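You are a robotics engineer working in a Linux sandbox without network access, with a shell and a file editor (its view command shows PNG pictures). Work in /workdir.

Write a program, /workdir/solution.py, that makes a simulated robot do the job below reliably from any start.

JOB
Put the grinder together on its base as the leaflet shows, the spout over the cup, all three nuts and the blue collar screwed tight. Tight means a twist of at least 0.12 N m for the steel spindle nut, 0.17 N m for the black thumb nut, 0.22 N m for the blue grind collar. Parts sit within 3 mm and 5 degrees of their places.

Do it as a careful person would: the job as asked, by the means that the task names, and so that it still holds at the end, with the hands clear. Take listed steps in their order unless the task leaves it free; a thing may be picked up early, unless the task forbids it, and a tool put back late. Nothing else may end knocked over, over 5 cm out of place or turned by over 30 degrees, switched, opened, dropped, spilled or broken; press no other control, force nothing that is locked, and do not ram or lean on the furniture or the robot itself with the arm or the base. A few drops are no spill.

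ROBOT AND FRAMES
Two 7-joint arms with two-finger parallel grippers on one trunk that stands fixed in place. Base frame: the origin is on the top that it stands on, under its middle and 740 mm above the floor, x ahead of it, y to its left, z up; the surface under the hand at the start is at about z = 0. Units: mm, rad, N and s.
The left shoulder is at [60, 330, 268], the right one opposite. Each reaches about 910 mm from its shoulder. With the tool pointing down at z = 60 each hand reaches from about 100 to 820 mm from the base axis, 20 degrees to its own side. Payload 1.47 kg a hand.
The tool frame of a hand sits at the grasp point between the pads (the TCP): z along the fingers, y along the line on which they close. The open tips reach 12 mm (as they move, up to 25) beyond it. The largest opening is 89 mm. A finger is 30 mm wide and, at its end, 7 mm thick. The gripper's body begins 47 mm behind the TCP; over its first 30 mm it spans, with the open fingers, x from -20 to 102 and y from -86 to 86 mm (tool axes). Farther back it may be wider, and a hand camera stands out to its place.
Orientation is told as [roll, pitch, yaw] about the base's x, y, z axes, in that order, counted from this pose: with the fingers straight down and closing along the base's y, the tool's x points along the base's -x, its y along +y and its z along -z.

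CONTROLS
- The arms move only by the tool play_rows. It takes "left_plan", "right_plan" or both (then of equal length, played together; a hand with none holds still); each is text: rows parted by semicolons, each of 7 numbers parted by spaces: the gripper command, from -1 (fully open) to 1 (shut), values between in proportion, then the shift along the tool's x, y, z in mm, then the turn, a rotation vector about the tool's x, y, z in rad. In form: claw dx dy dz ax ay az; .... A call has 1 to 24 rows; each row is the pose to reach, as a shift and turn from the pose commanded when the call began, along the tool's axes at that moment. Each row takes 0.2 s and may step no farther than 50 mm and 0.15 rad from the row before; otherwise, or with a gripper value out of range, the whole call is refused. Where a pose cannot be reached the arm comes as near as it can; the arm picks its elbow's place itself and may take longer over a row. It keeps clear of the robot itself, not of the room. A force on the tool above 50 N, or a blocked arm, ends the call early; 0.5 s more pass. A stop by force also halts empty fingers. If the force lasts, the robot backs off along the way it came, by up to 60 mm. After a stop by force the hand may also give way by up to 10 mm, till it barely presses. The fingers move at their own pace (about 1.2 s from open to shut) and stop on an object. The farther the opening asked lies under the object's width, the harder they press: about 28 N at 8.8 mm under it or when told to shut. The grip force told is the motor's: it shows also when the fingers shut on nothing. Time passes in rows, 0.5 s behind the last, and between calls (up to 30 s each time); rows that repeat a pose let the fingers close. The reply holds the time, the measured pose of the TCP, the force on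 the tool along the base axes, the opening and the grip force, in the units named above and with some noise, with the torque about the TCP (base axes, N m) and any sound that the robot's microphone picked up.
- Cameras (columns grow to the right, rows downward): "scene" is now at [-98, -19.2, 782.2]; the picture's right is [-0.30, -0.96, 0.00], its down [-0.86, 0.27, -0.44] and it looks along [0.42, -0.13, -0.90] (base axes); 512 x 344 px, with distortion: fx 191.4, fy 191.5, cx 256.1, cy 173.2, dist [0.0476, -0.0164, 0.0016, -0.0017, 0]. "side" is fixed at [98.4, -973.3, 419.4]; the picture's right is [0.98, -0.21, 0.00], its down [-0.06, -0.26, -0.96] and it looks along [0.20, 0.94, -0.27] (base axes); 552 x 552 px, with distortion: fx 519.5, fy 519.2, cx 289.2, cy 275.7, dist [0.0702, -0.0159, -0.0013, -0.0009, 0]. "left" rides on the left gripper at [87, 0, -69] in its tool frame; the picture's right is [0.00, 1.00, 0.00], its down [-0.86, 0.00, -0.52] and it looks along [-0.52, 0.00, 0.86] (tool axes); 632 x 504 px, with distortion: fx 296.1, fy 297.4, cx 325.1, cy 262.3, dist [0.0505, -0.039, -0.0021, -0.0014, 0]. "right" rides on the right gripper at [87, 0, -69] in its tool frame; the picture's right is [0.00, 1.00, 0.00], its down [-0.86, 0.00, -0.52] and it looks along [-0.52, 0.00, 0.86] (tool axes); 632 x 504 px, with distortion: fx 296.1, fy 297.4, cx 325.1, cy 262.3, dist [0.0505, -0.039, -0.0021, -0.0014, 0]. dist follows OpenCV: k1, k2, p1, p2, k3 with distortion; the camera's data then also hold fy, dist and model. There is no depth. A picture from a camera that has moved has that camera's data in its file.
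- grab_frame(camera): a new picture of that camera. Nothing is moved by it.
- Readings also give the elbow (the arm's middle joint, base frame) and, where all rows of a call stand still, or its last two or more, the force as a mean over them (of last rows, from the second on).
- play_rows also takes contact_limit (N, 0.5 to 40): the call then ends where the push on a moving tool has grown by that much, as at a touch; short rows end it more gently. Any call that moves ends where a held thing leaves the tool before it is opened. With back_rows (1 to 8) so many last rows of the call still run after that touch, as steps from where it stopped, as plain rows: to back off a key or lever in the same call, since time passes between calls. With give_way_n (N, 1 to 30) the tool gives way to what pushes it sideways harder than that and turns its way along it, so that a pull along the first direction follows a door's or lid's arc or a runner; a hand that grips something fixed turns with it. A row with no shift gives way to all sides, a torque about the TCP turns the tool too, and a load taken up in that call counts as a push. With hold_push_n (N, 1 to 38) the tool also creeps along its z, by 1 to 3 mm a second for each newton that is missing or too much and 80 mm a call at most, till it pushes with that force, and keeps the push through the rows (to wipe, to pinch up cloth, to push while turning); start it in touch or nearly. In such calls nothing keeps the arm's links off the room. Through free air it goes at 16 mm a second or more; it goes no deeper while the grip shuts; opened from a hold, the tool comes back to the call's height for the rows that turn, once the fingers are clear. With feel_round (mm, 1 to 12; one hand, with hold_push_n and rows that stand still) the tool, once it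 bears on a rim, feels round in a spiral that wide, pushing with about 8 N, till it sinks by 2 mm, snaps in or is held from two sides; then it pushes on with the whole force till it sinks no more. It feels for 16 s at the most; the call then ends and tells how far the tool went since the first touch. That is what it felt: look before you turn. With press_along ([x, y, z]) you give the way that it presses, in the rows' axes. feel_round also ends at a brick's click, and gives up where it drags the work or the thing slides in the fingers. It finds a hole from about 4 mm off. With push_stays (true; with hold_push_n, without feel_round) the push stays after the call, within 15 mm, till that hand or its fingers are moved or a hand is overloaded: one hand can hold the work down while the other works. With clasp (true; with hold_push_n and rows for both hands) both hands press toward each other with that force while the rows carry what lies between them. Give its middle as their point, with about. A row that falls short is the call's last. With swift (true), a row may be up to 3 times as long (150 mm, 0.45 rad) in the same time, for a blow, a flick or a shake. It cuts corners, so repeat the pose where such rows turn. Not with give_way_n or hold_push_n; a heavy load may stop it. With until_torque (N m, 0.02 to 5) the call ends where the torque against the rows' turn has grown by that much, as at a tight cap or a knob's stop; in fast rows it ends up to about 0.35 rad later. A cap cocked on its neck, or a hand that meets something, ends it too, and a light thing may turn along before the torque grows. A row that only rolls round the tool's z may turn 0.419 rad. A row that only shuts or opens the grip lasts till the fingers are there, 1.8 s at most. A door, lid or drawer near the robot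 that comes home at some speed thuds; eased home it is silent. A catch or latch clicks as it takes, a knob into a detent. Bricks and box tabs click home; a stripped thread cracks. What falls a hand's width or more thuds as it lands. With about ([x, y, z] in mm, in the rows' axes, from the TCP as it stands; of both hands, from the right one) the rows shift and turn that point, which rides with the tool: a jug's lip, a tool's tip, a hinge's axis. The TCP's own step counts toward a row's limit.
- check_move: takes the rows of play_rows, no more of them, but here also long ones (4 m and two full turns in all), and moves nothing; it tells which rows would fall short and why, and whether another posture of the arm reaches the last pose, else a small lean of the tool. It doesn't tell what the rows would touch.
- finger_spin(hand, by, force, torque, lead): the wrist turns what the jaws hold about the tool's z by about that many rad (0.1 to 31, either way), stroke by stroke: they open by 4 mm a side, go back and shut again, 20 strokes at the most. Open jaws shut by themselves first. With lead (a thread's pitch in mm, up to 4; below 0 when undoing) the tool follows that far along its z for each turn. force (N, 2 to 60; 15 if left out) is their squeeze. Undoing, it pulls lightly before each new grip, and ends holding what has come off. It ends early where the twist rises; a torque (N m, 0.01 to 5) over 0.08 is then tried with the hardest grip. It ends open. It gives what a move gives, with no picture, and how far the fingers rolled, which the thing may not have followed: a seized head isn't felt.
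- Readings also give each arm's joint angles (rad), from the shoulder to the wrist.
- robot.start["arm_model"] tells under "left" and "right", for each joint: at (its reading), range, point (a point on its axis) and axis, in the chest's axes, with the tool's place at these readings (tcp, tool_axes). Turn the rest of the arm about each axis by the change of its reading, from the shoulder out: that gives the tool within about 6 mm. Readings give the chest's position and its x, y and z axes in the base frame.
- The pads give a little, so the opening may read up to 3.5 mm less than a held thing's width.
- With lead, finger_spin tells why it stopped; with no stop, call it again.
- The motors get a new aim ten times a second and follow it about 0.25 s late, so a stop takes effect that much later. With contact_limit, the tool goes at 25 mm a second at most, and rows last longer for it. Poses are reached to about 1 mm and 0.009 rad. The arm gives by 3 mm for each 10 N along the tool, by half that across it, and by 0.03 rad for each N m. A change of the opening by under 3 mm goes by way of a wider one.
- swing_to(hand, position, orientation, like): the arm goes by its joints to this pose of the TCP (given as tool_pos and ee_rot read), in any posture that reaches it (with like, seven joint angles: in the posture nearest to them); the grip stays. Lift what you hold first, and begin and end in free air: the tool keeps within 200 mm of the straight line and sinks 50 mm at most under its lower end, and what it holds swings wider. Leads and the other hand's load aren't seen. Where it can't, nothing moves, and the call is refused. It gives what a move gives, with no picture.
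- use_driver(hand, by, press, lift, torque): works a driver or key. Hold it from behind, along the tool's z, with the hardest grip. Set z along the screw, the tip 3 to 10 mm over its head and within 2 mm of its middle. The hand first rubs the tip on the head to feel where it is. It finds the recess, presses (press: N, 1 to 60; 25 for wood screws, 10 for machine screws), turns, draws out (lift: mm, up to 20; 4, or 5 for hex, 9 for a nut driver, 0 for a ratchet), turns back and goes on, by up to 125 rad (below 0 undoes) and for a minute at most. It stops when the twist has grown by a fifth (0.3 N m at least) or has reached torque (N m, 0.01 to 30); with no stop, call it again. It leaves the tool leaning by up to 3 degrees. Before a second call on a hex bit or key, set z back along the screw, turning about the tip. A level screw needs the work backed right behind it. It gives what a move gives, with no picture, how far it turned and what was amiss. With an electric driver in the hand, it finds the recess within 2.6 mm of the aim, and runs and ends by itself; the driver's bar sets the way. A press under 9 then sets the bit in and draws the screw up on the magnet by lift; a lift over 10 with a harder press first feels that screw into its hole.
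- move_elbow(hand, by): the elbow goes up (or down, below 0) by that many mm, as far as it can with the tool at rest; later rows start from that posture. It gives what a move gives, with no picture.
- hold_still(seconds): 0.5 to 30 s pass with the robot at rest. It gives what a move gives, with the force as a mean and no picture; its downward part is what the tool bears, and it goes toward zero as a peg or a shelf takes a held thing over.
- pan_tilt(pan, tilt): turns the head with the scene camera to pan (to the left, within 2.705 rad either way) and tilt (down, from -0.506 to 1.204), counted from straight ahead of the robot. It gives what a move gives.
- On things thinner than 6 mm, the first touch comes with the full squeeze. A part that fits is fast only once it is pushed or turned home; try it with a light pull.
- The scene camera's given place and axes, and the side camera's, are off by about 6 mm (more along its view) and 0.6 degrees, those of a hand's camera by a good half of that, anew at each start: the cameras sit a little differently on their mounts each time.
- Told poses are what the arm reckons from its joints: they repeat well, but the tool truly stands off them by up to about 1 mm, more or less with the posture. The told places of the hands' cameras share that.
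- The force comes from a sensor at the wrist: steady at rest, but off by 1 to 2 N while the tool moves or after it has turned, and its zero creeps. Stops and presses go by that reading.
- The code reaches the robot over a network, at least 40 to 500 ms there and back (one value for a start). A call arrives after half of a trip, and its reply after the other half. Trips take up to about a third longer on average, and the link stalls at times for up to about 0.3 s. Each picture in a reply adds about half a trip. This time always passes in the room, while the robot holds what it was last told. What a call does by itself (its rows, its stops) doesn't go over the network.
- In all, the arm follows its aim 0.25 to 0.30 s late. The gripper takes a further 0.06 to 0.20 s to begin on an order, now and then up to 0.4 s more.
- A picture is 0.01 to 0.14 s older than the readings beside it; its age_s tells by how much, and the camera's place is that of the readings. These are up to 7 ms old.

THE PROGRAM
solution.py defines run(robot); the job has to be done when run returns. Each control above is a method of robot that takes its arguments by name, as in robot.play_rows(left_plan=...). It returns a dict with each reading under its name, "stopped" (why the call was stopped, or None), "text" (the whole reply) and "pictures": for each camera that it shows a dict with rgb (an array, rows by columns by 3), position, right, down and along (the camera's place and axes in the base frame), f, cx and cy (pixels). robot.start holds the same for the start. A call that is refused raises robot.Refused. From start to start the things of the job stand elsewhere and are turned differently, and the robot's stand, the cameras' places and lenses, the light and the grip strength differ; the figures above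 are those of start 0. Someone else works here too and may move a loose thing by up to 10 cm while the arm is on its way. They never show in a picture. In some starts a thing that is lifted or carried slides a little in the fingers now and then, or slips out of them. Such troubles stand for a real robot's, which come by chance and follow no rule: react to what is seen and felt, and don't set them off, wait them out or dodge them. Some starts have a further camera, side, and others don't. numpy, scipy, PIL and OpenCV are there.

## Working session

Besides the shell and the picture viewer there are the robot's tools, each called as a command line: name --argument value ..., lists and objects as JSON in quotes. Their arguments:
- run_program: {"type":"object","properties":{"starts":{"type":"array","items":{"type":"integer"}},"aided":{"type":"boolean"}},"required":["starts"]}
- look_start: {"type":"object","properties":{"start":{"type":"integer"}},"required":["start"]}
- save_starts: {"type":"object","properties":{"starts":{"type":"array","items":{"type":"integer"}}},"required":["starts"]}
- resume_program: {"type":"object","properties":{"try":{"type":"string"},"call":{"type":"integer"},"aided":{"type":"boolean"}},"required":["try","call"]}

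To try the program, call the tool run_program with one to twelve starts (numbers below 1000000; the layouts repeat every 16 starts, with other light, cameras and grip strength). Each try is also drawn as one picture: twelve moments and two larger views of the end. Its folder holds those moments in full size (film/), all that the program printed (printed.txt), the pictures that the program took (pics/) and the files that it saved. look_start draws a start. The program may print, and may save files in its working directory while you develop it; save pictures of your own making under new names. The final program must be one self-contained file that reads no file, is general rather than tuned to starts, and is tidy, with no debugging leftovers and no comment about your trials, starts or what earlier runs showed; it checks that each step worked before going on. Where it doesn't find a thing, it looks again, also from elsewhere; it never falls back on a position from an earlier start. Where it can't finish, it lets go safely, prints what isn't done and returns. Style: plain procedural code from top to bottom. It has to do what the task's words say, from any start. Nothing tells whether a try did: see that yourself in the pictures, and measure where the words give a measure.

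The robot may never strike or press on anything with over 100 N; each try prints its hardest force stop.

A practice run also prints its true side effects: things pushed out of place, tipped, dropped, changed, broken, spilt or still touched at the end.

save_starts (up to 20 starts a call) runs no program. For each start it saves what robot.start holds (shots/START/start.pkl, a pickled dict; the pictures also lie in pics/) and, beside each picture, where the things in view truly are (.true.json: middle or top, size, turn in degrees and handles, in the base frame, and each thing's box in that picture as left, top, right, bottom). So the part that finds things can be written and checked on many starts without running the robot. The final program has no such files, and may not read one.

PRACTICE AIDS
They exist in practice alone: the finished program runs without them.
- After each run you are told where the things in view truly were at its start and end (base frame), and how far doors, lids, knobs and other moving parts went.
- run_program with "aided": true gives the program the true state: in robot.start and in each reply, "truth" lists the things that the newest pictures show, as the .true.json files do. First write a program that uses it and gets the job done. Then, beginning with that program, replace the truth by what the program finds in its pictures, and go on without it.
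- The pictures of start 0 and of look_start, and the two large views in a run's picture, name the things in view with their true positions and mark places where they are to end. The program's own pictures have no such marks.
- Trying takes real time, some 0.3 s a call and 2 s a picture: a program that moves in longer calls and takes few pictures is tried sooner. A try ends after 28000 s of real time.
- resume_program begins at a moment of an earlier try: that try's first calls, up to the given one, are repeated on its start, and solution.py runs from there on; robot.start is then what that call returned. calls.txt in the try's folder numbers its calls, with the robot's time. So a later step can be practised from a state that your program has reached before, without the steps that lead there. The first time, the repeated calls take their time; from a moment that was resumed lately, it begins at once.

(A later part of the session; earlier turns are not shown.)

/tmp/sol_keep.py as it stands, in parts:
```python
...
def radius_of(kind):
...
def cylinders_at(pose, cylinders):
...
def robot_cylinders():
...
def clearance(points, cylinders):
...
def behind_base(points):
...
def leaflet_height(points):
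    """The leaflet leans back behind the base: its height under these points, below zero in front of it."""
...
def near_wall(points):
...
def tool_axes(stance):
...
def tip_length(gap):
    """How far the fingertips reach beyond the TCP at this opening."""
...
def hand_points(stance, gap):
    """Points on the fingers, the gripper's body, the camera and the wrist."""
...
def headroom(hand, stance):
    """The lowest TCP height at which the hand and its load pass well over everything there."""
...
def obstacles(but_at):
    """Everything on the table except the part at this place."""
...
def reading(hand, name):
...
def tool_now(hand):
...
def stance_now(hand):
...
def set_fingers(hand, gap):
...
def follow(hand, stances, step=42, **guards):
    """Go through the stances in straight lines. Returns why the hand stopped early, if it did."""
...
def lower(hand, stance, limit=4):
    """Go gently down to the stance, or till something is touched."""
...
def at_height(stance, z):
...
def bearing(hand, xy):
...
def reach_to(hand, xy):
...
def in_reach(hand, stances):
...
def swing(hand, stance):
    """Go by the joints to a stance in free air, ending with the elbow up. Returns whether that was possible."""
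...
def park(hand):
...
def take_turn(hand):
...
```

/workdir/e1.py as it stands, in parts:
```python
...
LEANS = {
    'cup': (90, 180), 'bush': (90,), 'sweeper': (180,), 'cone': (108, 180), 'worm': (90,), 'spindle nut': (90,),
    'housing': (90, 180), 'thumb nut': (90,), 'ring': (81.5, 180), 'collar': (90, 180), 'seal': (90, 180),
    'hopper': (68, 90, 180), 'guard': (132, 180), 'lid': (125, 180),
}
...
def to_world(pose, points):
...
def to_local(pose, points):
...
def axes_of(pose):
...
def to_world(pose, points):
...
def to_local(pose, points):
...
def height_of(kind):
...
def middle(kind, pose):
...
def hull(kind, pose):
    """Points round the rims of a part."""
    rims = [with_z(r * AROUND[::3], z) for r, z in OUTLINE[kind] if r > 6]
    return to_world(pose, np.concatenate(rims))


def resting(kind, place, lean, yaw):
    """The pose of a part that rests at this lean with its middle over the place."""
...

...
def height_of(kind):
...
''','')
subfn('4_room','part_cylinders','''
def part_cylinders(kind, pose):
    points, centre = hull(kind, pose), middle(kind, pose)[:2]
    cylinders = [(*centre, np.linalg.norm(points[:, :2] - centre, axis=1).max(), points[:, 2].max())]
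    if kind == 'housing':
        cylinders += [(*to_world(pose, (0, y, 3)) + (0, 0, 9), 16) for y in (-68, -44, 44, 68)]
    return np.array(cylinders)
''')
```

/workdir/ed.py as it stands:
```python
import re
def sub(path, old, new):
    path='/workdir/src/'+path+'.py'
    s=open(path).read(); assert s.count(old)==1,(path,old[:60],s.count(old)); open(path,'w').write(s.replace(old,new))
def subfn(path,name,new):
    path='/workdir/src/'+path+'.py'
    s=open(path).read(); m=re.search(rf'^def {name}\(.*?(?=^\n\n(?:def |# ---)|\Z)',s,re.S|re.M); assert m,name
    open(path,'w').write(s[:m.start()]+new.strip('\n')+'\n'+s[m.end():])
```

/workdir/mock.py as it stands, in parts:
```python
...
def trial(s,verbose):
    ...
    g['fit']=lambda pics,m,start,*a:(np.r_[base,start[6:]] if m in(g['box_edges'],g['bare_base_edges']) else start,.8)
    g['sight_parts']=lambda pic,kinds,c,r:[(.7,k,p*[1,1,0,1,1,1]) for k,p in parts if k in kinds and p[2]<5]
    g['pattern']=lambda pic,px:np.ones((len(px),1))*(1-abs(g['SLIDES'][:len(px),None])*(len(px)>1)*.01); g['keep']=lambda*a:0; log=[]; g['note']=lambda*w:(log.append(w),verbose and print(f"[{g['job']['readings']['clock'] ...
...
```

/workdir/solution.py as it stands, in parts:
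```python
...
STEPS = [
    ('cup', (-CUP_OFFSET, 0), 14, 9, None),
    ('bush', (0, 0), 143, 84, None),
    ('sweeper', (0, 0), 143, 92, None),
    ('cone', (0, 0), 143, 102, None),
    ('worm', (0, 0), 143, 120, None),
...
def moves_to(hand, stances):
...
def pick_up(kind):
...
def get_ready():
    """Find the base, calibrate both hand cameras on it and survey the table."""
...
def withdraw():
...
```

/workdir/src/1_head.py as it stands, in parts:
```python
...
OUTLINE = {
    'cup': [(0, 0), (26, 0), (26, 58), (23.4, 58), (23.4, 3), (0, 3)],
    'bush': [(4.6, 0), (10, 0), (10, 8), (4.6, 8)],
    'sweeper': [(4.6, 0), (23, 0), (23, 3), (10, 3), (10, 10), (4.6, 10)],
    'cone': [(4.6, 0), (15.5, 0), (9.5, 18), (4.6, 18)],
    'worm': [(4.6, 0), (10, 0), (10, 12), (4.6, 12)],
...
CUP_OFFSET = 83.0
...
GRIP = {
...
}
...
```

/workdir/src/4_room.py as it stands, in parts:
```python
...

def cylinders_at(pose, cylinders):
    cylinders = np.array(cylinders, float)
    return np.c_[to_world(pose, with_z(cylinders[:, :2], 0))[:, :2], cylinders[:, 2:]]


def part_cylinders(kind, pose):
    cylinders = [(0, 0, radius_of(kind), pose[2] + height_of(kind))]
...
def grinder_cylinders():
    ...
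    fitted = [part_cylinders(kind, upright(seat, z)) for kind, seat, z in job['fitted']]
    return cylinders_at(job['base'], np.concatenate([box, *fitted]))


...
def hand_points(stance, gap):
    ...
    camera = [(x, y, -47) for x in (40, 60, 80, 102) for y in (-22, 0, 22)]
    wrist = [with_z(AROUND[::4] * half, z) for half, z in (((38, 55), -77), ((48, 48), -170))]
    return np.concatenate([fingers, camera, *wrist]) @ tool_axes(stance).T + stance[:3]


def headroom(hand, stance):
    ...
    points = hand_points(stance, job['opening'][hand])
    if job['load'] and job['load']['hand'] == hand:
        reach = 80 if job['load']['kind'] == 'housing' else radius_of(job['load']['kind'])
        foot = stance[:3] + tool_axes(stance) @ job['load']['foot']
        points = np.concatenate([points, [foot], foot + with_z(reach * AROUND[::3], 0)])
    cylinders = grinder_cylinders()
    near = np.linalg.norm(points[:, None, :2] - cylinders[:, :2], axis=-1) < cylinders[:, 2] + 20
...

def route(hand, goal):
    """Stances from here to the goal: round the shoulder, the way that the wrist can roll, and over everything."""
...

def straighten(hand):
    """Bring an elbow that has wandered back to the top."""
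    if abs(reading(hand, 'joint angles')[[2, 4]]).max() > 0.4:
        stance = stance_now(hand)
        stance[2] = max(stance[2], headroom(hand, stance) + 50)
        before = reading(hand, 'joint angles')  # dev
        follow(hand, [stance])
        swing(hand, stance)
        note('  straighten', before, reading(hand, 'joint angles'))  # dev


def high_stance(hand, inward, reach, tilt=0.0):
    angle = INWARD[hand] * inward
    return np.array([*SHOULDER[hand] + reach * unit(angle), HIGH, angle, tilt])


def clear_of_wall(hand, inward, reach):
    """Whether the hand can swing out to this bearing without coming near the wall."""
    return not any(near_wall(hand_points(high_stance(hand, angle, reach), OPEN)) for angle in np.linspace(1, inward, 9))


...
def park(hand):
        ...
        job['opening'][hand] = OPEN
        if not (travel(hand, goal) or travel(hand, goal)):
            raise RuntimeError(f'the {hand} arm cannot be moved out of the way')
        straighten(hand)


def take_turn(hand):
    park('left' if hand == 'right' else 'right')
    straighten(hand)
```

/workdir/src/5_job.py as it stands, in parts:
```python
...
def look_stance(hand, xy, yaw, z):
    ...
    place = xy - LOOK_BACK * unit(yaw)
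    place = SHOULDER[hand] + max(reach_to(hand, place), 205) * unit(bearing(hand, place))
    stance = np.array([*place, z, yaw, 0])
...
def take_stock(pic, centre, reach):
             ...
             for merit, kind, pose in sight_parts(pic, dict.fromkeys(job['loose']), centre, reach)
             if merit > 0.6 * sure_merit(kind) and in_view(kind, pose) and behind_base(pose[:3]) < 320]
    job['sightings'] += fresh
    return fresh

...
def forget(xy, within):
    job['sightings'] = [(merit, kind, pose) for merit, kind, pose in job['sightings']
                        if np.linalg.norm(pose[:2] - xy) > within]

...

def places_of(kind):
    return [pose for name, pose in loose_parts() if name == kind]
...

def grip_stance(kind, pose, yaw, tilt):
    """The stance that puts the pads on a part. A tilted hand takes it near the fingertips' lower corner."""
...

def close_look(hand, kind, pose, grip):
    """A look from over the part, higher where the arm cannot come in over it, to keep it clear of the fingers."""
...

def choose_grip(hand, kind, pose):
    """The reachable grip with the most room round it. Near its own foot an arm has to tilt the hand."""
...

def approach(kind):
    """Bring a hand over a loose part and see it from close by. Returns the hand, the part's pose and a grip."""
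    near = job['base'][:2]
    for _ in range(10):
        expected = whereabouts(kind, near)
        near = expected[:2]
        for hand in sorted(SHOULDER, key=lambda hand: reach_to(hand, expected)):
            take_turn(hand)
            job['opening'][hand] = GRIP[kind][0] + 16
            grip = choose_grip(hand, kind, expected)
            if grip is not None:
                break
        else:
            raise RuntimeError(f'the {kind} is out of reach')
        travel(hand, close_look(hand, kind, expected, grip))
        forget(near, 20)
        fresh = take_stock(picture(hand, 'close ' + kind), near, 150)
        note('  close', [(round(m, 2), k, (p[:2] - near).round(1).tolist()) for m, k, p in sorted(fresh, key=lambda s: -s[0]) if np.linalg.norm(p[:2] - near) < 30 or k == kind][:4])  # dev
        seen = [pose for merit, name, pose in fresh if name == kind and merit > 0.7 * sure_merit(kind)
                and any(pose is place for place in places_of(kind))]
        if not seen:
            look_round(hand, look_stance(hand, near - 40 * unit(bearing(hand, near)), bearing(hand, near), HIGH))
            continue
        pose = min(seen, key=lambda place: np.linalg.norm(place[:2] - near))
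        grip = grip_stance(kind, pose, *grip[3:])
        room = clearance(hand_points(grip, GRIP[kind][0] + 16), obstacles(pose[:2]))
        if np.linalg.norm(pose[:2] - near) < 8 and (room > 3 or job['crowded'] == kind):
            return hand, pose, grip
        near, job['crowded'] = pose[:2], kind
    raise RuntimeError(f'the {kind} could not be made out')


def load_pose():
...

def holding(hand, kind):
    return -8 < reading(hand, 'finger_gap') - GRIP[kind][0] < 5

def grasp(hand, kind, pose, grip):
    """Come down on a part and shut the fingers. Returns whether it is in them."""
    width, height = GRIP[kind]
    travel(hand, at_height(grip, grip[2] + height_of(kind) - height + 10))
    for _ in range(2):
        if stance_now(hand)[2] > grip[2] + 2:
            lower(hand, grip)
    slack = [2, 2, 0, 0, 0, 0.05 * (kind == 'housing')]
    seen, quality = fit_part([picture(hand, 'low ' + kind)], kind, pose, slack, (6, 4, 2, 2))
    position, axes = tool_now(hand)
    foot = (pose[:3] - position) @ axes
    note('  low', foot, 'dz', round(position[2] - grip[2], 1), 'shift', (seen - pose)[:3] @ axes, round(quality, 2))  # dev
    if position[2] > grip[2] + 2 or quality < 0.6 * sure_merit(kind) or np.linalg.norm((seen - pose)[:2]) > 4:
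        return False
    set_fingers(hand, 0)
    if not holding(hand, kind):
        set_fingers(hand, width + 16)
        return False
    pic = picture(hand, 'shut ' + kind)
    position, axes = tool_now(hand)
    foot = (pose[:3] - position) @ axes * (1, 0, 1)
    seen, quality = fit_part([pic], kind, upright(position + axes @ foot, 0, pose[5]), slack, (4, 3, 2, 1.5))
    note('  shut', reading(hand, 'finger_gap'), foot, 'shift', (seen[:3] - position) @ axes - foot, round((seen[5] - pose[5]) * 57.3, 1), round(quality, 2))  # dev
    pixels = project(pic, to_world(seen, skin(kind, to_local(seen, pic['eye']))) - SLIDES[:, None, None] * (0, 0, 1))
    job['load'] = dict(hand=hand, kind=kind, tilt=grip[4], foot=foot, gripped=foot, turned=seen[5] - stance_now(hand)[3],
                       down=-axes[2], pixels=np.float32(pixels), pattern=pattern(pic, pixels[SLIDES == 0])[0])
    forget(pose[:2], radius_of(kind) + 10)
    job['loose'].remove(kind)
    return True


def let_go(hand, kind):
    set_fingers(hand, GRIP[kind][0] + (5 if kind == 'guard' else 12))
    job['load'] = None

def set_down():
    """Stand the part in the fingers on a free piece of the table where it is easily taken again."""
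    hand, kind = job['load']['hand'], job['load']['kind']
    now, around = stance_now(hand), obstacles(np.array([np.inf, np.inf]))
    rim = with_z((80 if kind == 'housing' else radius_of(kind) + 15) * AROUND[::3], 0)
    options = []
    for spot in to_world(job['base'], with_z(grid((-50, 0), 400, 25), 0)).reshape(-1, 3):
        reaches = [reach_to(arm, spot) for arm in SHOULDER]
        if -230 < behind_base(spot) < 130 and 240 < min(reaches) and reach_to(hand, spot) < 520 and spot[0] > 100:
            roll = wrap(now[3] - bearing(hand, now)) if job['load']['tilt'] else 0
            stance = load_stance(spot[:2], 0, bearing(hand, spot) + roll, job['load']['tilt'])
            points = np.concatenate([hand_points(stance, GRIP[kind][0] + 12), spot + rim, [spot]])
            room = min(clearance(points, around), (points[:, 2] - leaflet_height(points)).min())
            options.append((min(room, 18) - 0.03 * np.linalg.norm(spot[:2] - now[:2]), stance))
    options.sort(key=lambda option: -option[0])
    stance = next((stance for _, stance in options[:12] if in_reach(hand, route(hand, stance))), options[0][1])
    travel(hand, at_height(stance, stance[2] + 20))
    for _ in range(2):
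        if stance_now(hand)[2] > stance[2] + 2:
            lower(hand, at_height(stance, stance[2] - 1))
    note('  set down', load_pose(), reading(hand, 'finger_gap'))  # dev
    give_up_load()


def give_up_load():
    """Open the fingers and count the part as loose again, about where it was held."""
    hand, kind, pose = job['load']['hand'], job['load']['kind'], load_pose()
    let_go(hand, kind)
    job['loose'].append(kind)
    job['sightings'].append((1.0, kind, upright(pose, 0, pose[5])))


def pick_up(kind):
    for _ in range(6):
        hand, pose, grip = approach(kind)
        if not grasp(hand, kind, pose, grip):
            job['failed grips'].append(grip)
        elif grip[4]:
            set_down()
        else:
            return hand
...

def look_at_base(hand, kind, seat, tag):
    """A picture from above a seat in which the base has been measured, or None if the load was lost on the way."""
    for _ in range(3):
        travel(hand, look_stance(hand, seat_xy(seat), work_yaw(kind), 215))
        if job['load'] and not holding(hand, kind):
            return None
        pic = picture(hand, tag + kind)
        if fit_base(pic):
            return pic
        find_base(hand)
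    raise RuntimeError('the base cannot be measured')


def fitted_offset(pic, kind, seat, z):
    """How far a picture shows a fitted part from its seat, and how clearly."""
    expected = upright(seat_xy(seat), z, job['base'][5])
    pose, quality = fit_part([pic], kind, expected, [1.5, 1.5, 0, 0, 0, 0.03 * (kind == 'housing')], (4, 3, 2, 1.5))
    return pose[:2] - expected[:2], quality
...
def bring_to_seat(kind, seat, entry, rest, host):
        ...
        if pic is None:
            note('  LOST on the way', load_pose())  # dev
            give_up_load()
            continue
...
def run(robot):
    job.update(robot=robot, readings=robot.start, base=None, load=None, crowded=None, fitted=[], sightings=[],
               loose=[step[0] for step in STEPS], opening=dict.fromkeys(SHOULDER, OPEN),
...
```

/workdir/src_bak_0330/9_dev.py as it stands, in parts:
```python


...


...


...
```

```bash
cd /workdir; python3 - <<'E'
s=open('e1.py').read()
s=s.replace("'collar': (90, 180), 'seal'","'collar': (90, 115, 180), 'seal'").replace("'lid': (125, 180)","'lid': (145, 180)")
s=s.replace("""    rims = [with_z(r * AROUND[::3], z) for r, z in OUTLINE[kind] if r > 6]
    return to_world(pose, np.concatenate(rims))
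""","""    points = [with_z(r * AROUND[::3], z) for r, z in OUTLINE[kind] if r > 6]
    if kind == 'housing':
        points += [[(x, side * y, 0) for side in (-1, 1)] for x, y in ((13, 79), (-13, 79), (-76, 11), (-52, 11))]
    return to_world(pose, np.concatenate(points))
""").replace('"""Points round the rims of a part."""','''"""Points round the rims of a part, and at the tips of the housing's wings and spout."""''')
s=s.replace("""def resting(kind""","""def toppled(pose):
    return abs(pose[4]) > 0.1


def resting(kind""")
s=s[:s.index("subfn('4_room','part_cylinders'")]
open('e1.py','w').write(s)
E
python3 e1.py
cat > e2.py <<'E'
from ed import *
subfn('4_room','part_cylinders','''
def part_cylinders(kind, pose):
    radius = np.hypot(radius_of(kind), np.sin(pose[4]) * height_of(kind) / 2)
    cylinders = [(*middle(kind, pose)[:2], radius, hull(kind, pose)[:, 2].max())]
    if kind == 'housing':
        limbs = [(0, y, 12) for y in (-68, -44, 44, 68)] + [(-61, 0, 22), (-42, 0, 22)]
        cylinders += [(x, y, 16, z) for x, y, z in to_world(pose, limbs)]
    return np.array(cylinders)
''')
sub('4_room','''def cylinders_at(pose, cylinders):
    cylinders = np.array(cylinders, float)
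    return np.c_[to_world(pose, with_z(cylinders[:, :2], 0))[:, :2], cylinders[:, 2:]]


''','')
sub('4_room','''    return cylinders_at(job['base'], np.concatenate([box, *fitted]))
''','''    cylinders = np.concatenate([box, *fitted])
    return np.c_[to_world(job['base'], with_z(cylinders[:, :2], 0))[:, :2], cylinders[:, 2:]]
''')
sub('4_room','''    wrist = [with_z(AROUND[::4] * half, z) for half, z in (((38, 55), -77), ((48, 48), -170))]
    return np.concatenate([fingers, camera, *wrist]) @ tool_axes(stance).T + stance[:3]
''','''    wrist = [with_z(48 * AROUND[::4], z) for z in (-120, -165, -210, -255)]
    body = with_z(AROUND[::4] * (38, 55), -77)
    return np.concatenate([fingers, camera, body, *wrist]) @ tool_axes(stance).T + stance[:3]


def load_points(stance):
    return (job['load']['foot'] + job['load']['shape']) @ tool_axes(stance).T + stance[:3]


def carrying(hand):
    return job['load'] is not None and job['load']['hand'] == hand
''')
sub('4_room','''    if job['load'] and job['load']['hand'] == hand:
        reach = 80 if job['load']['kind'] == 'housing' else radius_of(job['load']['kind'])
        foot = stance[:3] + tool_axes(stance) @ job['load']['foot']
        points = np.concatenate([points, [foot], foot + with_z(reach * AROUND[::3], 0)])
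''','''    if carrying(hand):
        points = np.concatenate([points, load_points(stance)])
''')
subfn('4_room','route','''
def arc(hand, start, goal):
    """Stances from start to goal round the shoulder, the way that the wrist can roll."""
    ends = np.array([[bearing(hand, end), reach_to(hand, end), end[2], wrap(end[3] - bearing(hand, end)), end[4]]
                     for end in (start, goal)])
    roll = -INWARD[hand] * reading(hand, 'joint angles')[6]
    ends[0, 3] = roll + wrap(ends[0, 3] - roll)
    sweep, stretch, _, twist, lean = ends[1] - ends[0]
    count = int(max(np.hypot(sweep * ends[:, 1].max(), stretch) / 36, np.hypot(sweep + twist, lean) / 0.125)) + 2
    return np.array([(*SHOULDER[hand] + reach * unit(angle), z, angle + roll, tilt)
                     for angle, reach, z, roll, tilt in np.linspace(*ends, count)])


def round_the_cup(path):
    """The same way, bent so that it does not cross the cup."""
    u, v, _ = to_local(job['base'], path[:, :3]).T
    if job['fitted'] and u[0] < -CUP_OFFSET / 2 < u[-1]:
        side = np.sign(v[np.argmin(abs(u + CUP_OFFSET))])
        berth = np.sqrt(np.maximum(75 ** 2 - (u + CUP_OFFSET) ** 2, 0))
        v[1:-1] = np.where(berth > 0, side * np.maximum(side * v, berth), v)[1:-1]
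        path[:, :2] = to_world(job['base'], np.c_[u, v, u])[:, :2]
    return path


def route(hand, goal):
    """Stances from here to the goal that pass over everything. A load is carried no higher than it needs."""
    now = stance_now(hand)
    path = arc(hand, now, goal)
    if carrying(hand):
        path = round_the_cup(path)
        path[1:-1, 2] = 0
    needed = np.maximum(maximum_filter([headroom(hand, stance) for stance in path], 3), path[:, 2])
    path[:, 2] = np.minimum(np.maximum.accumulate(needed), np.maximum.accumulate(needed[::-1])[::-1])
    if path[0, 2] < now[2] + 3:
        path = path[1:]
    return [*path, goal] if path[-1, 2] > goal[2] + 1 else [*path[:-1], goal]
''')
subfn('4_room','travel','''
def first_in_reach(hand, options):
    """The stance of the best (merit, stance) option that the arm can come to, or None."""
    stances = [stance for _, stance in sorted(options, key=lambda option: -option[0])]
    for _ in range(15):
        if stances and in_reach(hand, route(hand, stances[0])):
            return stances[0]
        stances = [stance for stance in stances if (abs(stance - stances[0]) > (60, 60, 60, 0.5, 0.1)).any()]
    return None


def travel(hand, goal):
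    """Returns whether the hand came to the goal. An arm that falls short is straightened and sent once more."""
    for again in (False, True):
        if again:
            straighten(hand)
        if follow(hand, route(hand, goal)):
            return False
        miss = stance_now(hand) - goal
        if np.linalg.norm(miss[:3]) < 6 and abs(wrap(miss[3])) < 0.1:
            return True
        note('  travel miss', hand, goal, miss, reading(hand, 'joint angles'))  # dev
    return False
''')
subfn('4_room','straighten','''
def straighten(hand):
    """Bring the elbow back to the top, high over the table and at an easy reach."""
    stance = stance_now(hand)
    stance[:2] = SHOULDER[hand] + np.clip(reach_to(hand, stance), 235, 620) * unit(bearing(hand, stance))
    stance[4] *= carrying(hand)
    stance[2] = max(stance[2], headroom(hand, stance) + 50)
    before = reading(hand, 'joint angles')  # dev
    follow(hand, route(hand, stance))
    swing(hand, stance)
    note('  straighten', before, reading(hand, 'joint angles'))  # dev


def tidy_elbow(hand):
    """Straighten an arm whose elbow has wandered. Returns whether it had."""
    wandered = abs(reading(hand, 'joint angles')[[2, 4]]).max() > 0.4
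    if wandered:
        straighten(hand)
    return wandered
''')
sub('4_room','''        if not (travel(hand, goal) or travel(hand, goal)):
            raise RuntimeError(f'the {hand} arm cannot be moved out of the way')
        straighten(hand)
''','''        if not (travel(hand, goal) or travel(hand, goal)):
            raise RuntimeError(f'the {hand} arm cannot be moved out of the way')
        tidy_elbow(hand)
''')
sub('4_room','''    park('left' if hand == 'right' else 'right')
    straighten(hand)''','''    park('left' if hand == 'right' else 'right')
    tidy_elbow(hand)''')
sub('4_room','''def route(hand, goal):''','''def route(hand, goal):''')
sub('4_room','''def arc(hand, start, goal):''','''def nearer_hand(xy):
    return min(SHOULDER, key=lambda hand: reach_to(hand, xy))


def wrist_reach(hand, stance):
    return reach_to(hand, stance[:3] - 280 * tool_axes(stance)[:, 2])


def arc(hand, start, goal):''')
# ---- job
sub('5_job',"max(reach_to(hand, place), 205)","max(reach_to(hand, place), 225)")
subfn('5_job','grip_stance','''
def hold_on(kind, pose):
    """The width of a part where the fingers take it, and the place for their lowest point."""
    if not toppled(pose):
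        return GRIP[kind][0], pose[:3] + (0, 0, GRIP[kind][1])
    band = to_world(pose, (0, 0, np.mean([z for r, z in OUTLINE[kind] if r == radius_of(kind)])))
    return 2 * radius_of(kind), with_z(band[:2], max(band[2] - 9, hull(kind, pose)[:, 2].min() + 2))


def grip_stance(kind, pose, yaw, tilt):
    """The stance that puts the pads on a part. A hand that tilts takes it near the fingertips' lower corner."""
    width, place = hold_on(kind, pose)
    side = np.sign(tilt) or int(toppled(pose))
    stance = np.array([*place[:2] - 6 * side * np.cos(2 * tilt) * unit(yaw), place[2] - abs(side), yaw, tilt])
    stance[:3] -= tool_axes(stance) @ (-15 * side, 0, tip_length(width))
    return stance


def level_tilt(kind, pose, grip):
    """The tilt to which the hand has to go from this grip to stand the part upright."""
    axis = axes_of(pose)[:, 2]
    lean = np.arctan2(axis[:2] @ unit(grip[3]) + 1e-6, axis[2])
    return grip[4] + (lean if 180 in LEANS[kind] else abs(lean))


def grips_for(hand, kind, pose):
    """Grips on a part as (merit, stance). Room counts, and an upright hand, which near its own foot it cannot be."""
    around, width = obstacles(pose[:2]), hold_on(kind, pose)[0]
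    out = bearing(hand, middle(kind, pose))
    liked = pose[5] if kind == 'housing' else out + 0.5 * wrap(job['base'][5] - out)
    lying = abs(np.sin(pose[4])) > 0.1
    rights_itself = 0.5 * np.arctan2(2 * max(r for r, z in OUTLINE[kind] if z == 0), height_of(kind))
    options = []
    for tilt in TILTS:
        for roll in wrap(pose[5] - out + np.array([0, np.pi])).clip(-3, 3) if lying else np.arange(-3, 3.01, 0.2):
            grip = grip_stance(kind, pose, out + roll, tilt)
            points = hand_points(grip, width + 16)
            if wrist_reach(hand, grip) > 212 and points[:, 2].min() > 0 and not near_wall(points):
                level = level_tilt(kind, pose, grip)
                merit = min(clearance(points, around), 14) - 2 * abs(wrap(out + roll - liked))
                merit += 0.2 * np.clip((points[:, 2] - leaflet_height(points)).min(), -50, 30)
                merit -= 12 * abs(tilt) + 8 * (tilt != 0)
                merit -= min(60 * max(abs(level - np.clip(level, min(TILTS), max(TILTS))) - rights_itself, 0), 45)
                merit -= sum(8 + 20 * (abs(wrap(failed[3] - grip[3])) < 0.5) for failed in job['failed grips']
                             if failed[4] == tilt and np.linalg.norm((failed - grip)[:2]) < 40)
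                options.append((merit, grip))
    return options
''')
sub('1_head',"SLIDES =","TILTS = (-0.6, -0.45, -0.3, -0.15, 0, 0.3, 0.5, 0.7, 0.9, 1.1, 1.3)\nSLIDES =")
subfn('5_job','close_look','''
def close_look(hand, kind, pose):
    """A picture from over a part, turned as for its grip, and higher where the arm cannot come in over it."""
    xy, top = middle(kind, pose)[:2], hull(kind, pose)[:, 2].max()
    yaws = [(merit, grip[3]) for merit, grip in grips_for(hand, kind, pose) if grip[4] == 0]
    stance = look_stance(hand, xy, max(yaws, default=(0, bearing(hand, xy)))[1], top + 85)
    aside = np.linalg.norm(stance[:2] + CAMERA_OUT * unit(stance[3]) - xy) + radius_of(kind)
    stance[2] = max(stance[2], top + 1.5 * aside - 60)
    travel(hand, stance)
    if tidy_elbow(hand):
        travel(hand, stance)
    return picture(hand, 'close ' + kind)
''')
import re
p='/workdir/src/5_job.py'; s=open(p).read(); a=s.index('def choose_grip'); b=s.index('def approach'); open(p,'w').write(s[:a]+s[b:])
subfn('5_job','approach','''
def approach(kind):
    """Bring a hand over a loose part and see it from close by. Returns the hand, the part's pose and a grip."""
    near = job['base'][:2]
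    for _ in range(16):
        expected = whereabouts(kind, near)
        near = middle(kind, expected)[:2]
        hand = nearer_hand(near)
        take_turn(hand)
        job['opening'][hand] = hold_on(kind, expected)[0] + 16
        pic = close_look(hand, kind, expected)
        forget(near, 20)
        fresh = take_stock(pic, near, 150)
        note('  close', [(round(m, 2), k, (middle(k, p)[:2] - near).round(1).tolist(), round(p[2]), round(p[4] * 57.3)) for m, k, p in sorted(fresh, key=lambda s: -s[0]) if np.linalg.norm(p[:2] - near) < 30 or k == kind][:4])  # dev
        seen = [pose for merit, name, pose in fresh if name == kind and merit > 0.7 * sure_merit(kind)
                and any(pose is place for place in places_of(kind))]
        if not seen:
            job['misses'].append((kind, near))
            look_over(near)
            continue
        pose = min(seen, key=lambda place: np.linalg.norm(middle(kind, place)[:2] - near))
        if np.linalg.norm(middle(kind, pose)[:2] - near) < 8:
            job['opening'][hand] = hold_on(kind, pose)[0] + 16
            grip = first_in_reach(hand, grips_for(hand, kind, pose))
            if grip is not None:
                note('  grip', kind, hand, 'r', round(reach_to(hand, pose)), 'roll', round(wrap(grip[3] - bearing(hand, pose)), 1), 'tilt', grip[4], 'room', round(clearance(hand_points(grip, job['opening'][hand]), obstacles(pose[:2]))))  # dev
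                return hand, pose, grip
            job['misses'].append((kind, near))
            forget(near, 20)
        near = middle(kind, pose)[:2]
    raise RuntimeError(f'the {kind} could not be made out or reached')
''')
sub('5_job','''def places_of(kind):''','''def look_over(xy):
    """Take stock of the table round a place from high above it."""
    hand = nearer_hand(xy)
    tilt = 0.3 * (reach_to(hand, xy) > 400)
    view = INWARD[hand] * bearing(hand, xy), np.clip(reach_to(hand, xy) + 20 - 250 * tilt, 250, 560), tilt
    take_turn(hand)
    for stance in views(hand, [view]):
        look_round(hand, stance)


def places_of(kind):''')
sub('5_job',"if np.linalg.norm(pose[:2] - xy) > within]","if np.linalg.norm(middle(kind, pose)[:2] - xy) > within]")
sub('5_job',"""             if merit > 0.6 * sure_merit(kind) and in_view(kind, pose) and behind_base(pose[:3]) < 320]
""","""             if merit > 0.6 * sure_merit(kind) and in_view(kind, pose) and behind_base(pose[:3]) < 320
             and sum(name == kind and np.linalg.norm(xy - middle(kind, pose)[:2]) < 15 for name, xy in job['misses']) < 2]
""")
subfn('5_job','holding','''
def holding():
    return -8 < reading(job['load']['hand'], 'finger_gap') - job['load']['width'] < 5
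''')
subfn('5_job','grasp','''
def grasp(hand, kind, pose, grip):
    """Come down on a part and shut the fingers. Returns whether it is in them."""
    width, place = hold_on(kind, pose)
    travel(hand, at_height(grip, grip[2] + hull(kind, pose)[:, 2].max() - place[2] + 10))
    for _ in range(2):
        if stance_now(hand)[2] > grip[2] + 2:
            lower(hand, grip)
    slack = [2, 2, 0, 0, 0, 0.05 * (kind == 'housing' or toppled(pose))]
    seen, quality = fit_part([picture(hand, 'low ' + kind)], kind, pose, slack, (6, 4, 2, 2))
    position, axes = tool_now(hand)
    note('  low', (pose[:3] - position) @ axes, 'dz', round(position[2] - grip[2], 1), 'shift', (seen - pose)[:3] @ axes, round(quality, 2))  # dev
    if position[2] > grip[2] + 2 or quality < 0.6 * sure_merit(kind) or np.linalg.norm((seen - pose)[:2]) > 4:
        return False
    set_fingers(hand, 0)
    if not -8 < reading(hand, 'finger_gap') - width < 5:
        note('  gap', reading(hand, 'finger_gap'))  # dev
        set_fingers(hand, width + 16)
        return False
    pic = picture(hand, 'shut ' + kind)
    position, axes = tool_now(hand)
    foot = (pose[:3] - position) @ axes * (1, 0, 1)
    seen, quality = fit_part([pic], kind, np.r_[position + axes @ foot, pose[3:]], slack, (4, 3, 2, 1.5))
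    note('  shut', reading(hand, 'finger_gap'), foot, 'shift', (seen[:3] - position) @ axes - foot, round((seen[5] - pose[5]) * 57.3, 1), round(quality, 2))  # dev
    pixels = project(pic, to_world(seen, skin(kind, to_local(seen, pic['eye']))) - SLIDES[:, None, None] * (0, 0, 1))
    job['load'] = dict(hand=hand, kind=kind, width=width, taken=pose, level=level_tilt(kind, pose, grip),
                       foot=foot, gripped=foot, shape=(hull(kind, pose) - pose[:3]) @ axes, down=-axes[2],
                       turned=seen[5] - stance_now(hand)[3], pixels=np.float32(pixels),
                       pattern=pattern(pic, pixels[SLIDES == 0])[0])
    forget(middle(kind, pose)[:2], radius_of(kind) + 10)
    job['loose'].remove(kind)
    return True
''')
subfn('5_job','let_go','''
def let_go():
    load, job['load'] = job['load'], None
    set_fingers(load['hand'], load['width'] + (5 if load['width'] < 15 else 12))
''')
subfn('5_job','set_down','''
def set_down():
    """Stand the part in the fingers, as nearly upright as the hand can turn it, on a free piece of the table."""
    load, hand = job['load'], job['load']['hand']
    now, around = stance_now(hand), obstacles(np.array([np.inf, np.inf]))
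    tilt = np.clip(load['level'], min(TILTS), max(TILTS))
    options = []
    for spot in to_world(job['base'], with_z(grid((-50, 0), 400, 30), 0)).reshape(-1, 3):
        if -230 < behind_base(spot) < 130 and spot[0] > 100 and reach_to(hand, spot) < 520:
            for roll in (0, -1.2, 1.2, -2, 2, -2.9, 2.9) if tilt else (0,):
                stance = load_stance(spot[:2], 0, bearing(hand, spot) + roll, tilt)
                if reach_to(nearer_hand(spot), spot) > 260 and 230 < wrist_reach(hand, stance) < 600:
                    points = np.concatenate([hand_points(stance, load['width'] + 12), load_points(stance)])
                    lift = np.array([0, 0, -points[:, 2].min()])
                    room = min(clearance(points + lift, around), clearance(load_points(stance), around) - 15,
                               (points[:, 2] + lift[2] - leaflet_height(points)).min())
                    effort = 0.03 * np.linalg.norm(spot[:2] - now[:2]) + 2 * abs(roll - wrap(now[3] - bearing(hand, now)))
                    options.append((min(room, 18) - effort, at_height(stance, stance[2] + lift[2])))
    stance = first_in_reach(hand, options)
    if stance is None:
        stance = max(options, key=lambda option: option[0])[1]
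    travel(hand, at_height(stance, stance[2] + 20))
    for _ in range(2):
        if holding() and stance_now(hand)[2] > stance[2] + 2:
            lower(hand, at_height(stance, stance[2] - 1))
    note('  set down', stance, stance_now(hand) - stance, reading(hand, 'finger_gap'))  # dev
    give_up_load()
''')
subfn('5_job','give_up_load','''
def give_up_load():
    """Open the fingers and count the part as loose again. One that has left them is looked for along its way."""
    kind, taken, held = job['load']['kind'], job['load']['taken'], holding()
    xy = load_points(stance_now(job['load']['hand'])).mean(0)[:2]
    let_go()
    job['loose'].append(kind)
    if toppled(taken) or not held:
        job['fallen'].add(kind)
    if held:
        job['sightings'].append((1.0, kind, upright(xy, 0, taken[5])))
    else:
        note('  LOST', kind, 'between', taken[:2], xy)  # dev
        for share in (0.2, 0.8):
            look_over(taken[:2] + share * (xy - taken[:2]))
''')
sub('5_job',"        elif grip[4]:\n","        elif grip[4] or toppled(pose):\n")
sub('5_job',"""    for _ in range(6):
        hand, pose, grip""","""    for _ in range(10):
        hand, pose, grip""")
subfn('5_job','look_at_base','''
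def look_at_base(hand, kind, seat, tag):
    """A picture from above a seat in which the base has been measured, or None if the load was lost on the way."""
    for _ in range(3):
        stance = look_stance(hand, seat_xy(seat), work_yaw(kind), 215)
        if job['load'] and kind != 'cup':
            stance[:2] = seat_xy(seat)
            stance[2] = max(215, headroom(hand, stance))
        travel(hand, stance)
        if job['load'] and not holding():
            return None
        pic = picture(hand, tag + kind)
        if fit_base(pic):
            return pic
        find_base(hand)
    raise RuntimeError('the base cannot be measured')
''')
s=open(p).read().replace("holding(hand, kind)","holding()").replace("let_go(hand, kind)","let_go()").replace("            note('  LOST on the way', load_pose())  # dev\n","").replace("crowded=None, fitted=[], sightings=[],","fitted=[], sightings=[], misses=[], fallen=set(),")
open(p,'w').write(s)
E
python3 e2.py && python3 build.py 15 && sed -i "s/g\['sight_parts'\]=lambda pic,kinds,c,r:/g['sight_parts']=lambda pic,kinds,c,r,*a:/" mock.py && time python3 mock.py 0 0 2 3 4 6 14 2>&1 | cut -c1-600; rm -f replies.txt notes.txt
```

```text
1419 lines
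the spindle nut bears a twist of 0.30 N m
the thumb nut bears a twist of 0.30 N m
the thumb nut bears a twist of 0.30 N m
the collar bears a twist of 0.30 N m
stopped: the lid was not found; not done: lid
0 clock 514 pics 139 cpu 11.0 base [(0.58, array([13., -2.,  0.]))] stock [15]
     [('cone', 196, -1.2, -0.15, 17), ('thumb nut', 175, -0.6, -0.3, 20), ('hopper', 167, 0.0, -0.3, 86), ('guard', 182, 0.4, -0.15, 89)]
stopped: the sweeper was not found; not done: sweeper, cone, worm, spindle nut, housing, thumb nut, thumb nut, ring, collar, seal, hopper, guard, lid
2 clock 175 pics 53 cpu 3.8 base [(0.55, array([-2.,  6.,  0.]))] stock [14]
     [('bush', 198, -0.4, -0.15, 14)]
the spindle nut bears a twist of 0.30 N m
the thumb nut bears a twist of 0.30 N m
the thumb nut bears a twist of 0.30 N m
the collar bears a twist of 0.30 N m
the grinder is put together
3 clock 443 pics 120 cpu 13.0 base [(0.62, array([-2.,  1.,  0.]))] stock [15]
     [('bush', 105, -0.2, -0.45, 9), ('ring', 180, 0.4, -0.15, 24), ('seal', 125, 0.2, -0.45, 19), ('guard', 210, -0.2, -0.15, 85)]
the spindle nut bears a twist of 0.30 N m
the thumb nut bears a twist of 0.30 N m
the thumb nut bears a twist of 0.30 N m
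the collar bears a twist of 0.30 N m
the grinder is put together
4 clock 418 pics 116 cpu 10.4 base [(0.59, array([ 7., -9., -1.]))] stock [15]
     [('bush', 146, -0.2, -0.3, 19), ('cone', 135, 0.2, -0.3, 19), ('thumb nut', 185, 0.0, -0.15, 35)]
the spindle nut bears a twist of 0.30 N m
the thumb nut bears a twist of 0.30 N m
the thumb nut bears a twist of 0.30 N m
the collar bears a twist of 0.30 N m
the grinder is put together
6 clock 461 pics 123 cpu 12.5 base [(0.65, array([-5.,  1.,  0.]))] stock [15]
     [('bush', 158, 0.0, -0.3, 26), ('sweeper', 166, -0.4, -0.3, 19), ('worm', 104, -0.2, -0.45, 16), ('ring', 131, 0.2, -0.45, 45), ('seal', 205, 0.6, -0.15, 40)]
the spindle nut bears a twist of 0.30 N m
the thumb nut bears a twist of 0.30 N m
the thumb nut bears a twist of 0.30 N m
the collar bears a twist of 0.30 N m
the grinder is put together
14 clock 474 pics 127 cpu 12.2 base [(0.63, array([-17.,  -4.,  -1.]))] stock [14]
     [('bush', 73, 0.0, -0.6, 3), ('worm', 103, -0.2, -0.45, 15), ('spindle nut', 186, -0.6, -0.15, 46)]
real	1m3.766s
user	1m3.414s
sys	0m0.359s
```

```bash
cd /workdir; python3 mock.py 1 0 2 2>&1 | grep -A8 "STEP lid\|STEP sweeper" | cut -c1-300 | tail -32; rm -f replies.txt notes.txt
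```

```text
[120] STEP sweeper
[122]   close [(0.7, 'sweeper', [0.0, 0.0], 0, 0)]
[122]   grip sweeper right r 270 roll -1.0 tilt 0.0 room 16
[125]   low [ 0.   -0.   25.19] dz -0.0 shift [0. 0. 0.] 0.8
[127]   shut 46.0 [ 0.   -0.   25.19] shift [ 0.  0. -0.] 0.0 0.8
[130]   base [0. 0. 0.] 0.8
[130]   slid 0.0 1.0 next 0.98 46.0
[131]   slid 0.0 1.0 next 0.98 46.0
[131]   above [-0. -0.] -0.0022713082305635623
--
[436] STEP lid
[447]   close []
[452]   close []
stopped: the lid was not found; not done: lid
0 clock 514 pics 139 cpu 14.1 base [(0.58, array([13., -2.,  0.]))] stock [15]
     [('cone', 196, -1.2, -0.15, 17), ('thumb nut', 175, -0.6, -0.3, 20), ('hopper', 167, 0.0, -0.3, 86), ('guard', 182, 0.4, -0.15, 89)]
[0] scene base 0.5517722 [387.   183.     0.     0.     0.    -0.78]
[8]   sight base 1 [389.   177.     0.     0.     0.    -0.79]
[8]   base [0. 0. 0.] 0.8
--
[122] STEP sweeper
[125]   close []
[130]   close []
stopped: the sweeper was not found; not done: sweeper, cone, worm, spindle nut, housing, thumb nut, thumb nut, ring, collar, seal, hopper, guard, lid
2 clock 175 pics 53 cpu 4.4 base [(0.55, array([-2.,  6.,  0.]))] stock [14]
     [('bush', 198, -0.4, -0.15, 14)]
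```

```bash
cd /workdir; sed "s/^    return picture(hand, 'close ' + kind)/    note('DBG', xy, stance, stance_now(hand), bearing(hand, xy), reach_to(hand,xy)); return picture(hand, 'close ' + kind)/" -i solution.py; python3 mock.py 1 2 2>&1 | grep -A5 "STEP sweeper" | cut -c1-300 | tail -32; rm -f replies.txt notes.txt; python3 tru.py | grep -A17 "^--- 2 " | grep sweeper
```

```text
[122] STEP sweeper
[125] DBG [ 21. 135.] [ 15.87 109.37 154.21  -1.77   0.  ] [ 15.87 109.37 154.21   4.52  -0.  ] -1.7681918866447774 198.8617610301186
[125]   close []
[130] DBG [ 21. 135.] [ 15.87 109.37 154.21  -1.77   0.  ] [ 15.87 109.37 154.21   4.52  -0.  ] -1.7681918866447774 198.8617610301186
[130]   close []
stopped: the sweeper was not found; not done: sweeper, cone, worm, spindle nut, housing, thumb nut, thumb nut, ring, collar, seal, hopper, guard, lid
    white sweeper wheel [21.0, 135.0, 5.0] [46.0, 46.0, 10.0] 99.0 0 {}
```

```bash
cd /workdir; cat > e3.py <<'E'
from ed import *
sub('5_job','''    yaws = [(merit, grip[3]) for merit, grip in grips_for(hand, kind, pose) if grip[4] == 0]
    stance = look_stance(hand, xy, max(yaws, default=(0, bearing(hand, xy)))[1], top + 85)
''','''    yaws = [grip[3] for grip in ranked(grips_for(hand, kind, pose)) if grip[4] == 0]
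    for yaw in [*yaws, *bearing(hand, xy) + np.array([0, 0.7, -0.7, 1.4, -1.4])]:
        stance = look_stance(hand, xy, yaw, top + 85)
        if clearance(hand_points(stance, OPEN), robot_cylinders()) > 10:
            break
''')
sub('4_room','''def first_in_reach(hand, options):
    """The stance of the best (merit, stance) option that the arm can come to, or None."""
    stances = [stance for _, stance in sorted(options, key=lambda option: -option[0])]
''','''def ranked(options):
    """The stances of (merit, stance) options, the best first."""
    return [stance for _, stance in sorted(options, key=lambda option: -option[0])]


def first_in_reach(hand, stances):
    """The first of the stances that the arm can come to, or None. Those like one that fails are passed over."""
''')
sub('5_job',"for grip in ranked(grips_for(hand, kind, pose)) if","for grip in grips_for(hand, kind, pose) if")
sub('5_job','''"""Grips on a part as (merit, stance). Room counts, and an upright hand, which near its own foot it cannot be."""''','''"""Grips on a part, the best first. Room counts, and a plumb hand, though near its own foot it has to tilt."""''')
sub('5_job','''                options.append((merit, grip))
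    return options
''','''                options.append((merit, grip))
    return ranked(options)
''')
sub('5_job','''    stance = first_in_reach(hand, options)
    if stance is None:
        stance = max(options, key=lambda option: option[0])[1]
''','''    stance = first_in_reach(hand, ranked(options))
    if stance is None:
        stance = ranked(options)[0]
''')
E
python3 e3.py && python3 build.py 15 && time python3 mock.py 0 0 2 1 5 7 10 12 13 2>&1 | grep -v "bears" | cut -c1-400; rm -f replies.txt notes.txt
```

```text
1426 lines
the grinder is put together
0 clock 483 pics 123 cpu 14.3 base [(0.58, array([13., -2.,  0.]))] stock [15]
     [('cone', 196, -1.2, -0.15, 17), ('thumb nut', 175, -0.6, -0.3, 20), ('hopper', 167, 0.0, -0.3, 86), ('guard', 182, 0.4, -0.15, 89), ('lid', 155, -0.8, -0.3, 55)]
the grinder is put together
2 clock 440 pics 123 cpu 12.9 base [(0.55, array([-2.,  6.,  0.]))] stock [14]
     [('bush', 198, -0.4, -0.15, 14), ('sweeper', 199, 0.6, -0.15, 22), ('lid', 151, 0.2, -0.3, 61)]
the grinder is put together
1 clock 426 pics 117 cpu 11.5 base [(0.67, array([-8., -5.,  0.]))] stock [15]
     [('sweeper', 155, 0.2, -0.3, 14), ('worm', 139, 0.0, -0.3, 36), ('spindle nut', 118, -0.8, -0.45, 18)]
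the grinder is put together
5 clock 484 pics 123 cpu 12.1 base [(0.65, array([-2.,  1.,  2.]))] stock [15]
     [('sweeper', 119, 0.0, -0.45, 39), ('worm', 204, -0.6, -0.15, 22), ('thumb nut', 206, 0.2, -0.15, 17), ('thumb nut', 170, 0.0, -0.3, 85), ('guard', 161, 0.6, -0.3, 66)]
the grinder is put together
7 clock 472 pics 117 cpu 9.9 base [(0.65, array([-23.,   1.,  -1.]))] stock [15]
     [('cup', 183, 0.0, -0.15, 44), ('thumb nut', 175, 0.2, -0.3, 20), ('lid', 145, 0.4, -0.3, 52)]
the grinder is put together
10 clock 477 pics 129 cpu 14.0 base [(0.66, array([-11.,   3.,  -1.]))] stock [15]
     [('cup', 160, -0.2, -0.3, 32), ('bush', 206, 0.6, -0.15, 21), ('cone', 166, -0.4, -0.3, 15), ('worm', 204, -0.2, -0.15, 35), ('spindle nut', 190, 0.0, -0.15, 70), ('thumb nut', 123, 0.0, -0.45, 39), ('guard', 194, 0.4, -0.15, 49)]
the grinder is put together
12 clock 462 pics 120 cpu 10.8 base [(0.64, array([ 6., -1.,  0.]))] stock [15]
     [('spindle nut', 125, -0.6, -0.45, 27), ('seal', 191, 0.0, -0.15, 100), ('guard', 114, 0.8, -0.45, 20), ('lid', 172, 0.4, -0.3, 78)]
the grinder is put together
13 clock 423 pics 114 cpu 10.9 base [(0.66, array([-8.,  4.,  2.]))] stock [15]
     [('ring', 154, 0.8, -0.3, 45), ('hopper', 137, 0.4, -0.3, 45)]
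real	1m36.919s
user	1m36.567s
sys	0m0.447s
```

```bash
cd /workdir; cat > x_drop.py <<'E'

_command = command
def command(control, **arguments):
    reply = _command(control, **arguments)
    if 'truth' in reply and control == 'grab_frame': job['truth'] = reply['truth']
    return reply

NAME = {'cup':'copper grounds cup','bush':'brass bush','sweeper':'white sweeper wheel','cone':'cone burr','worm':'green feed worm','spindle nut':'steel spindle nut','housing':'burr housing','thumb nut':'black thumb nut','ring':'grey ring burr','collar':'blue grind collar','seal':'red throat seal','hopper':'clear bean hopper','guard':'yellow finger guard','lid':'black hopper lid'}

def drop_on_way(hand, goal, rng):
    corners = np.array([stance_now(hand), *route(hand, goal)])
    corners[:, 3] = np.unwrap(corners[:, 3])
    path = []
    for start, end in zip(corners, corners[1:]):
        rows = max(np.linalg.norm((end - start)[:3]) / 42, np.linalg.norm((end - start)[3:]) / 0.13)
        path += list(np.linspace(start, end, int(rows) + 2)[1:])
    k = int(rng.integers(1, min(len(path), 19)))
    moves = moves_to(hand, (path + 4 * path[-1:])[:k + 5])
    claw = 1 - 2 * min(job['load']['width'] + 14, OPEN) / OPEN
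    text = '; '.join(' '.join(f'{v:.4f}' for v in (1 if i < k else claw, *m)) for i, m in enumerate(moves))
    job['opening'][hand] = job['load']['width'] + 14
    stopped = command('play_rows', **{hand + '_plan': text})['stopped']
    return k, len(path), load_points(path[k]).mean(0), stopped

def run(robot):
    job.update(robot=robot, readings=robot.start, base=None, load=None, fitted=[], sightings=[], misses=[], fallen=set(),
               loose=[step[0] for step in STEPS], opening=dict.fromkeys(SHOULDER, OPEN), mount={hand: np.zeros(6) for hand in SHOULDER})
    job['failed grips'] = []
    get_ready()
    rng = np.random.default_rng(int(job['base'][0] * 1000))
    for kind, seat, entry, rest, host in STEPS:
        note('STEP', kind)
        try:
            hand = pick_up(kind)
        except RuntimeError as e:
            note('FAILED', e); print('FAILED', e)
            continue
        taken = job['load']['taken']
        goal = np.array([*seat_xy(seat if kind != 'cup' else (-57, 0)), 215, work_yaw(kind), 0])
        k, n, at, stopped = drop_on_way(hand, goal, rng)
        xy = load_points(stance_now(hand)).mean(0)[:2]
        job['load'] = None
        job['dropped'] = (kind, taken, at, xy)
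        found = None
        for place in (taken[:2] + 0.2 * (xy - taken[:2]), taken[:2] + 0.8 * (xy - taken[:2]), xy + (0, 150), xy - (0, 150), xy + (-100, 0)):
            look_over(place)
            things = job['truth']['things'] if isinstance(job['truth'], dict) else job['truth']
            mine = [t for t in things if t['name'].startswith(NAME[kind]) and not any(np.linalg.norm(p[:2] - t['centre'][:2]) < 8 for p in places_of(kind))]
            if mine:
                found = min(mine, key=lambda t: np.linalg.norm(np.array(t['centre'][:2]) - xy))
                if place is not None and np.linalg.norm(place - (taken[:2] + 0.2 * (xy - taken[:2]))) > 1: break
        note('DROP', kind, 'row', k, 'of', n, 'at', at, to_local(job['base'], at)[:2], 'real' if stopped else '', found and (np.array(found['centre']) - at, found['tilt'], found['foot_top_z'], to_local(job['base'], found['centre'])[:2]))
        if found:
            c = np.array(found['centre']); hand = nearer_hand(c); take_turn(hand)
            job['opening'][hand] = 70
            job['dropped'] += (found,)
            pose = upright(c, max(found['foot_top_z'][1] - height_of(kind), 0))
            stance = look_stance(hand, c[:2], bearing(hand, c) + rng.uniform(-1, 1), found['foot_top_z'][1] + 85)
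            aside = np.linalg.norm(stance[:2] + CAMERA_OUT * unit(stance[3]) - c[:2]) + radius_of(kind)
            stance[2] = max(stance[2], found['foot_top_z'][1] + 1.5 * aside - 60)
            if not near_wall(hand_points(stance, 70)):
                travel(hand, stance)
                picture(hand, 'fallen ' + kind)
    withdraw()
E
python3 build.py 15; cat x_drop.py >> solution.py; python3 -c "compile(open('solution.py').read(),'s','exec')"
```

```text
1426 lines
```

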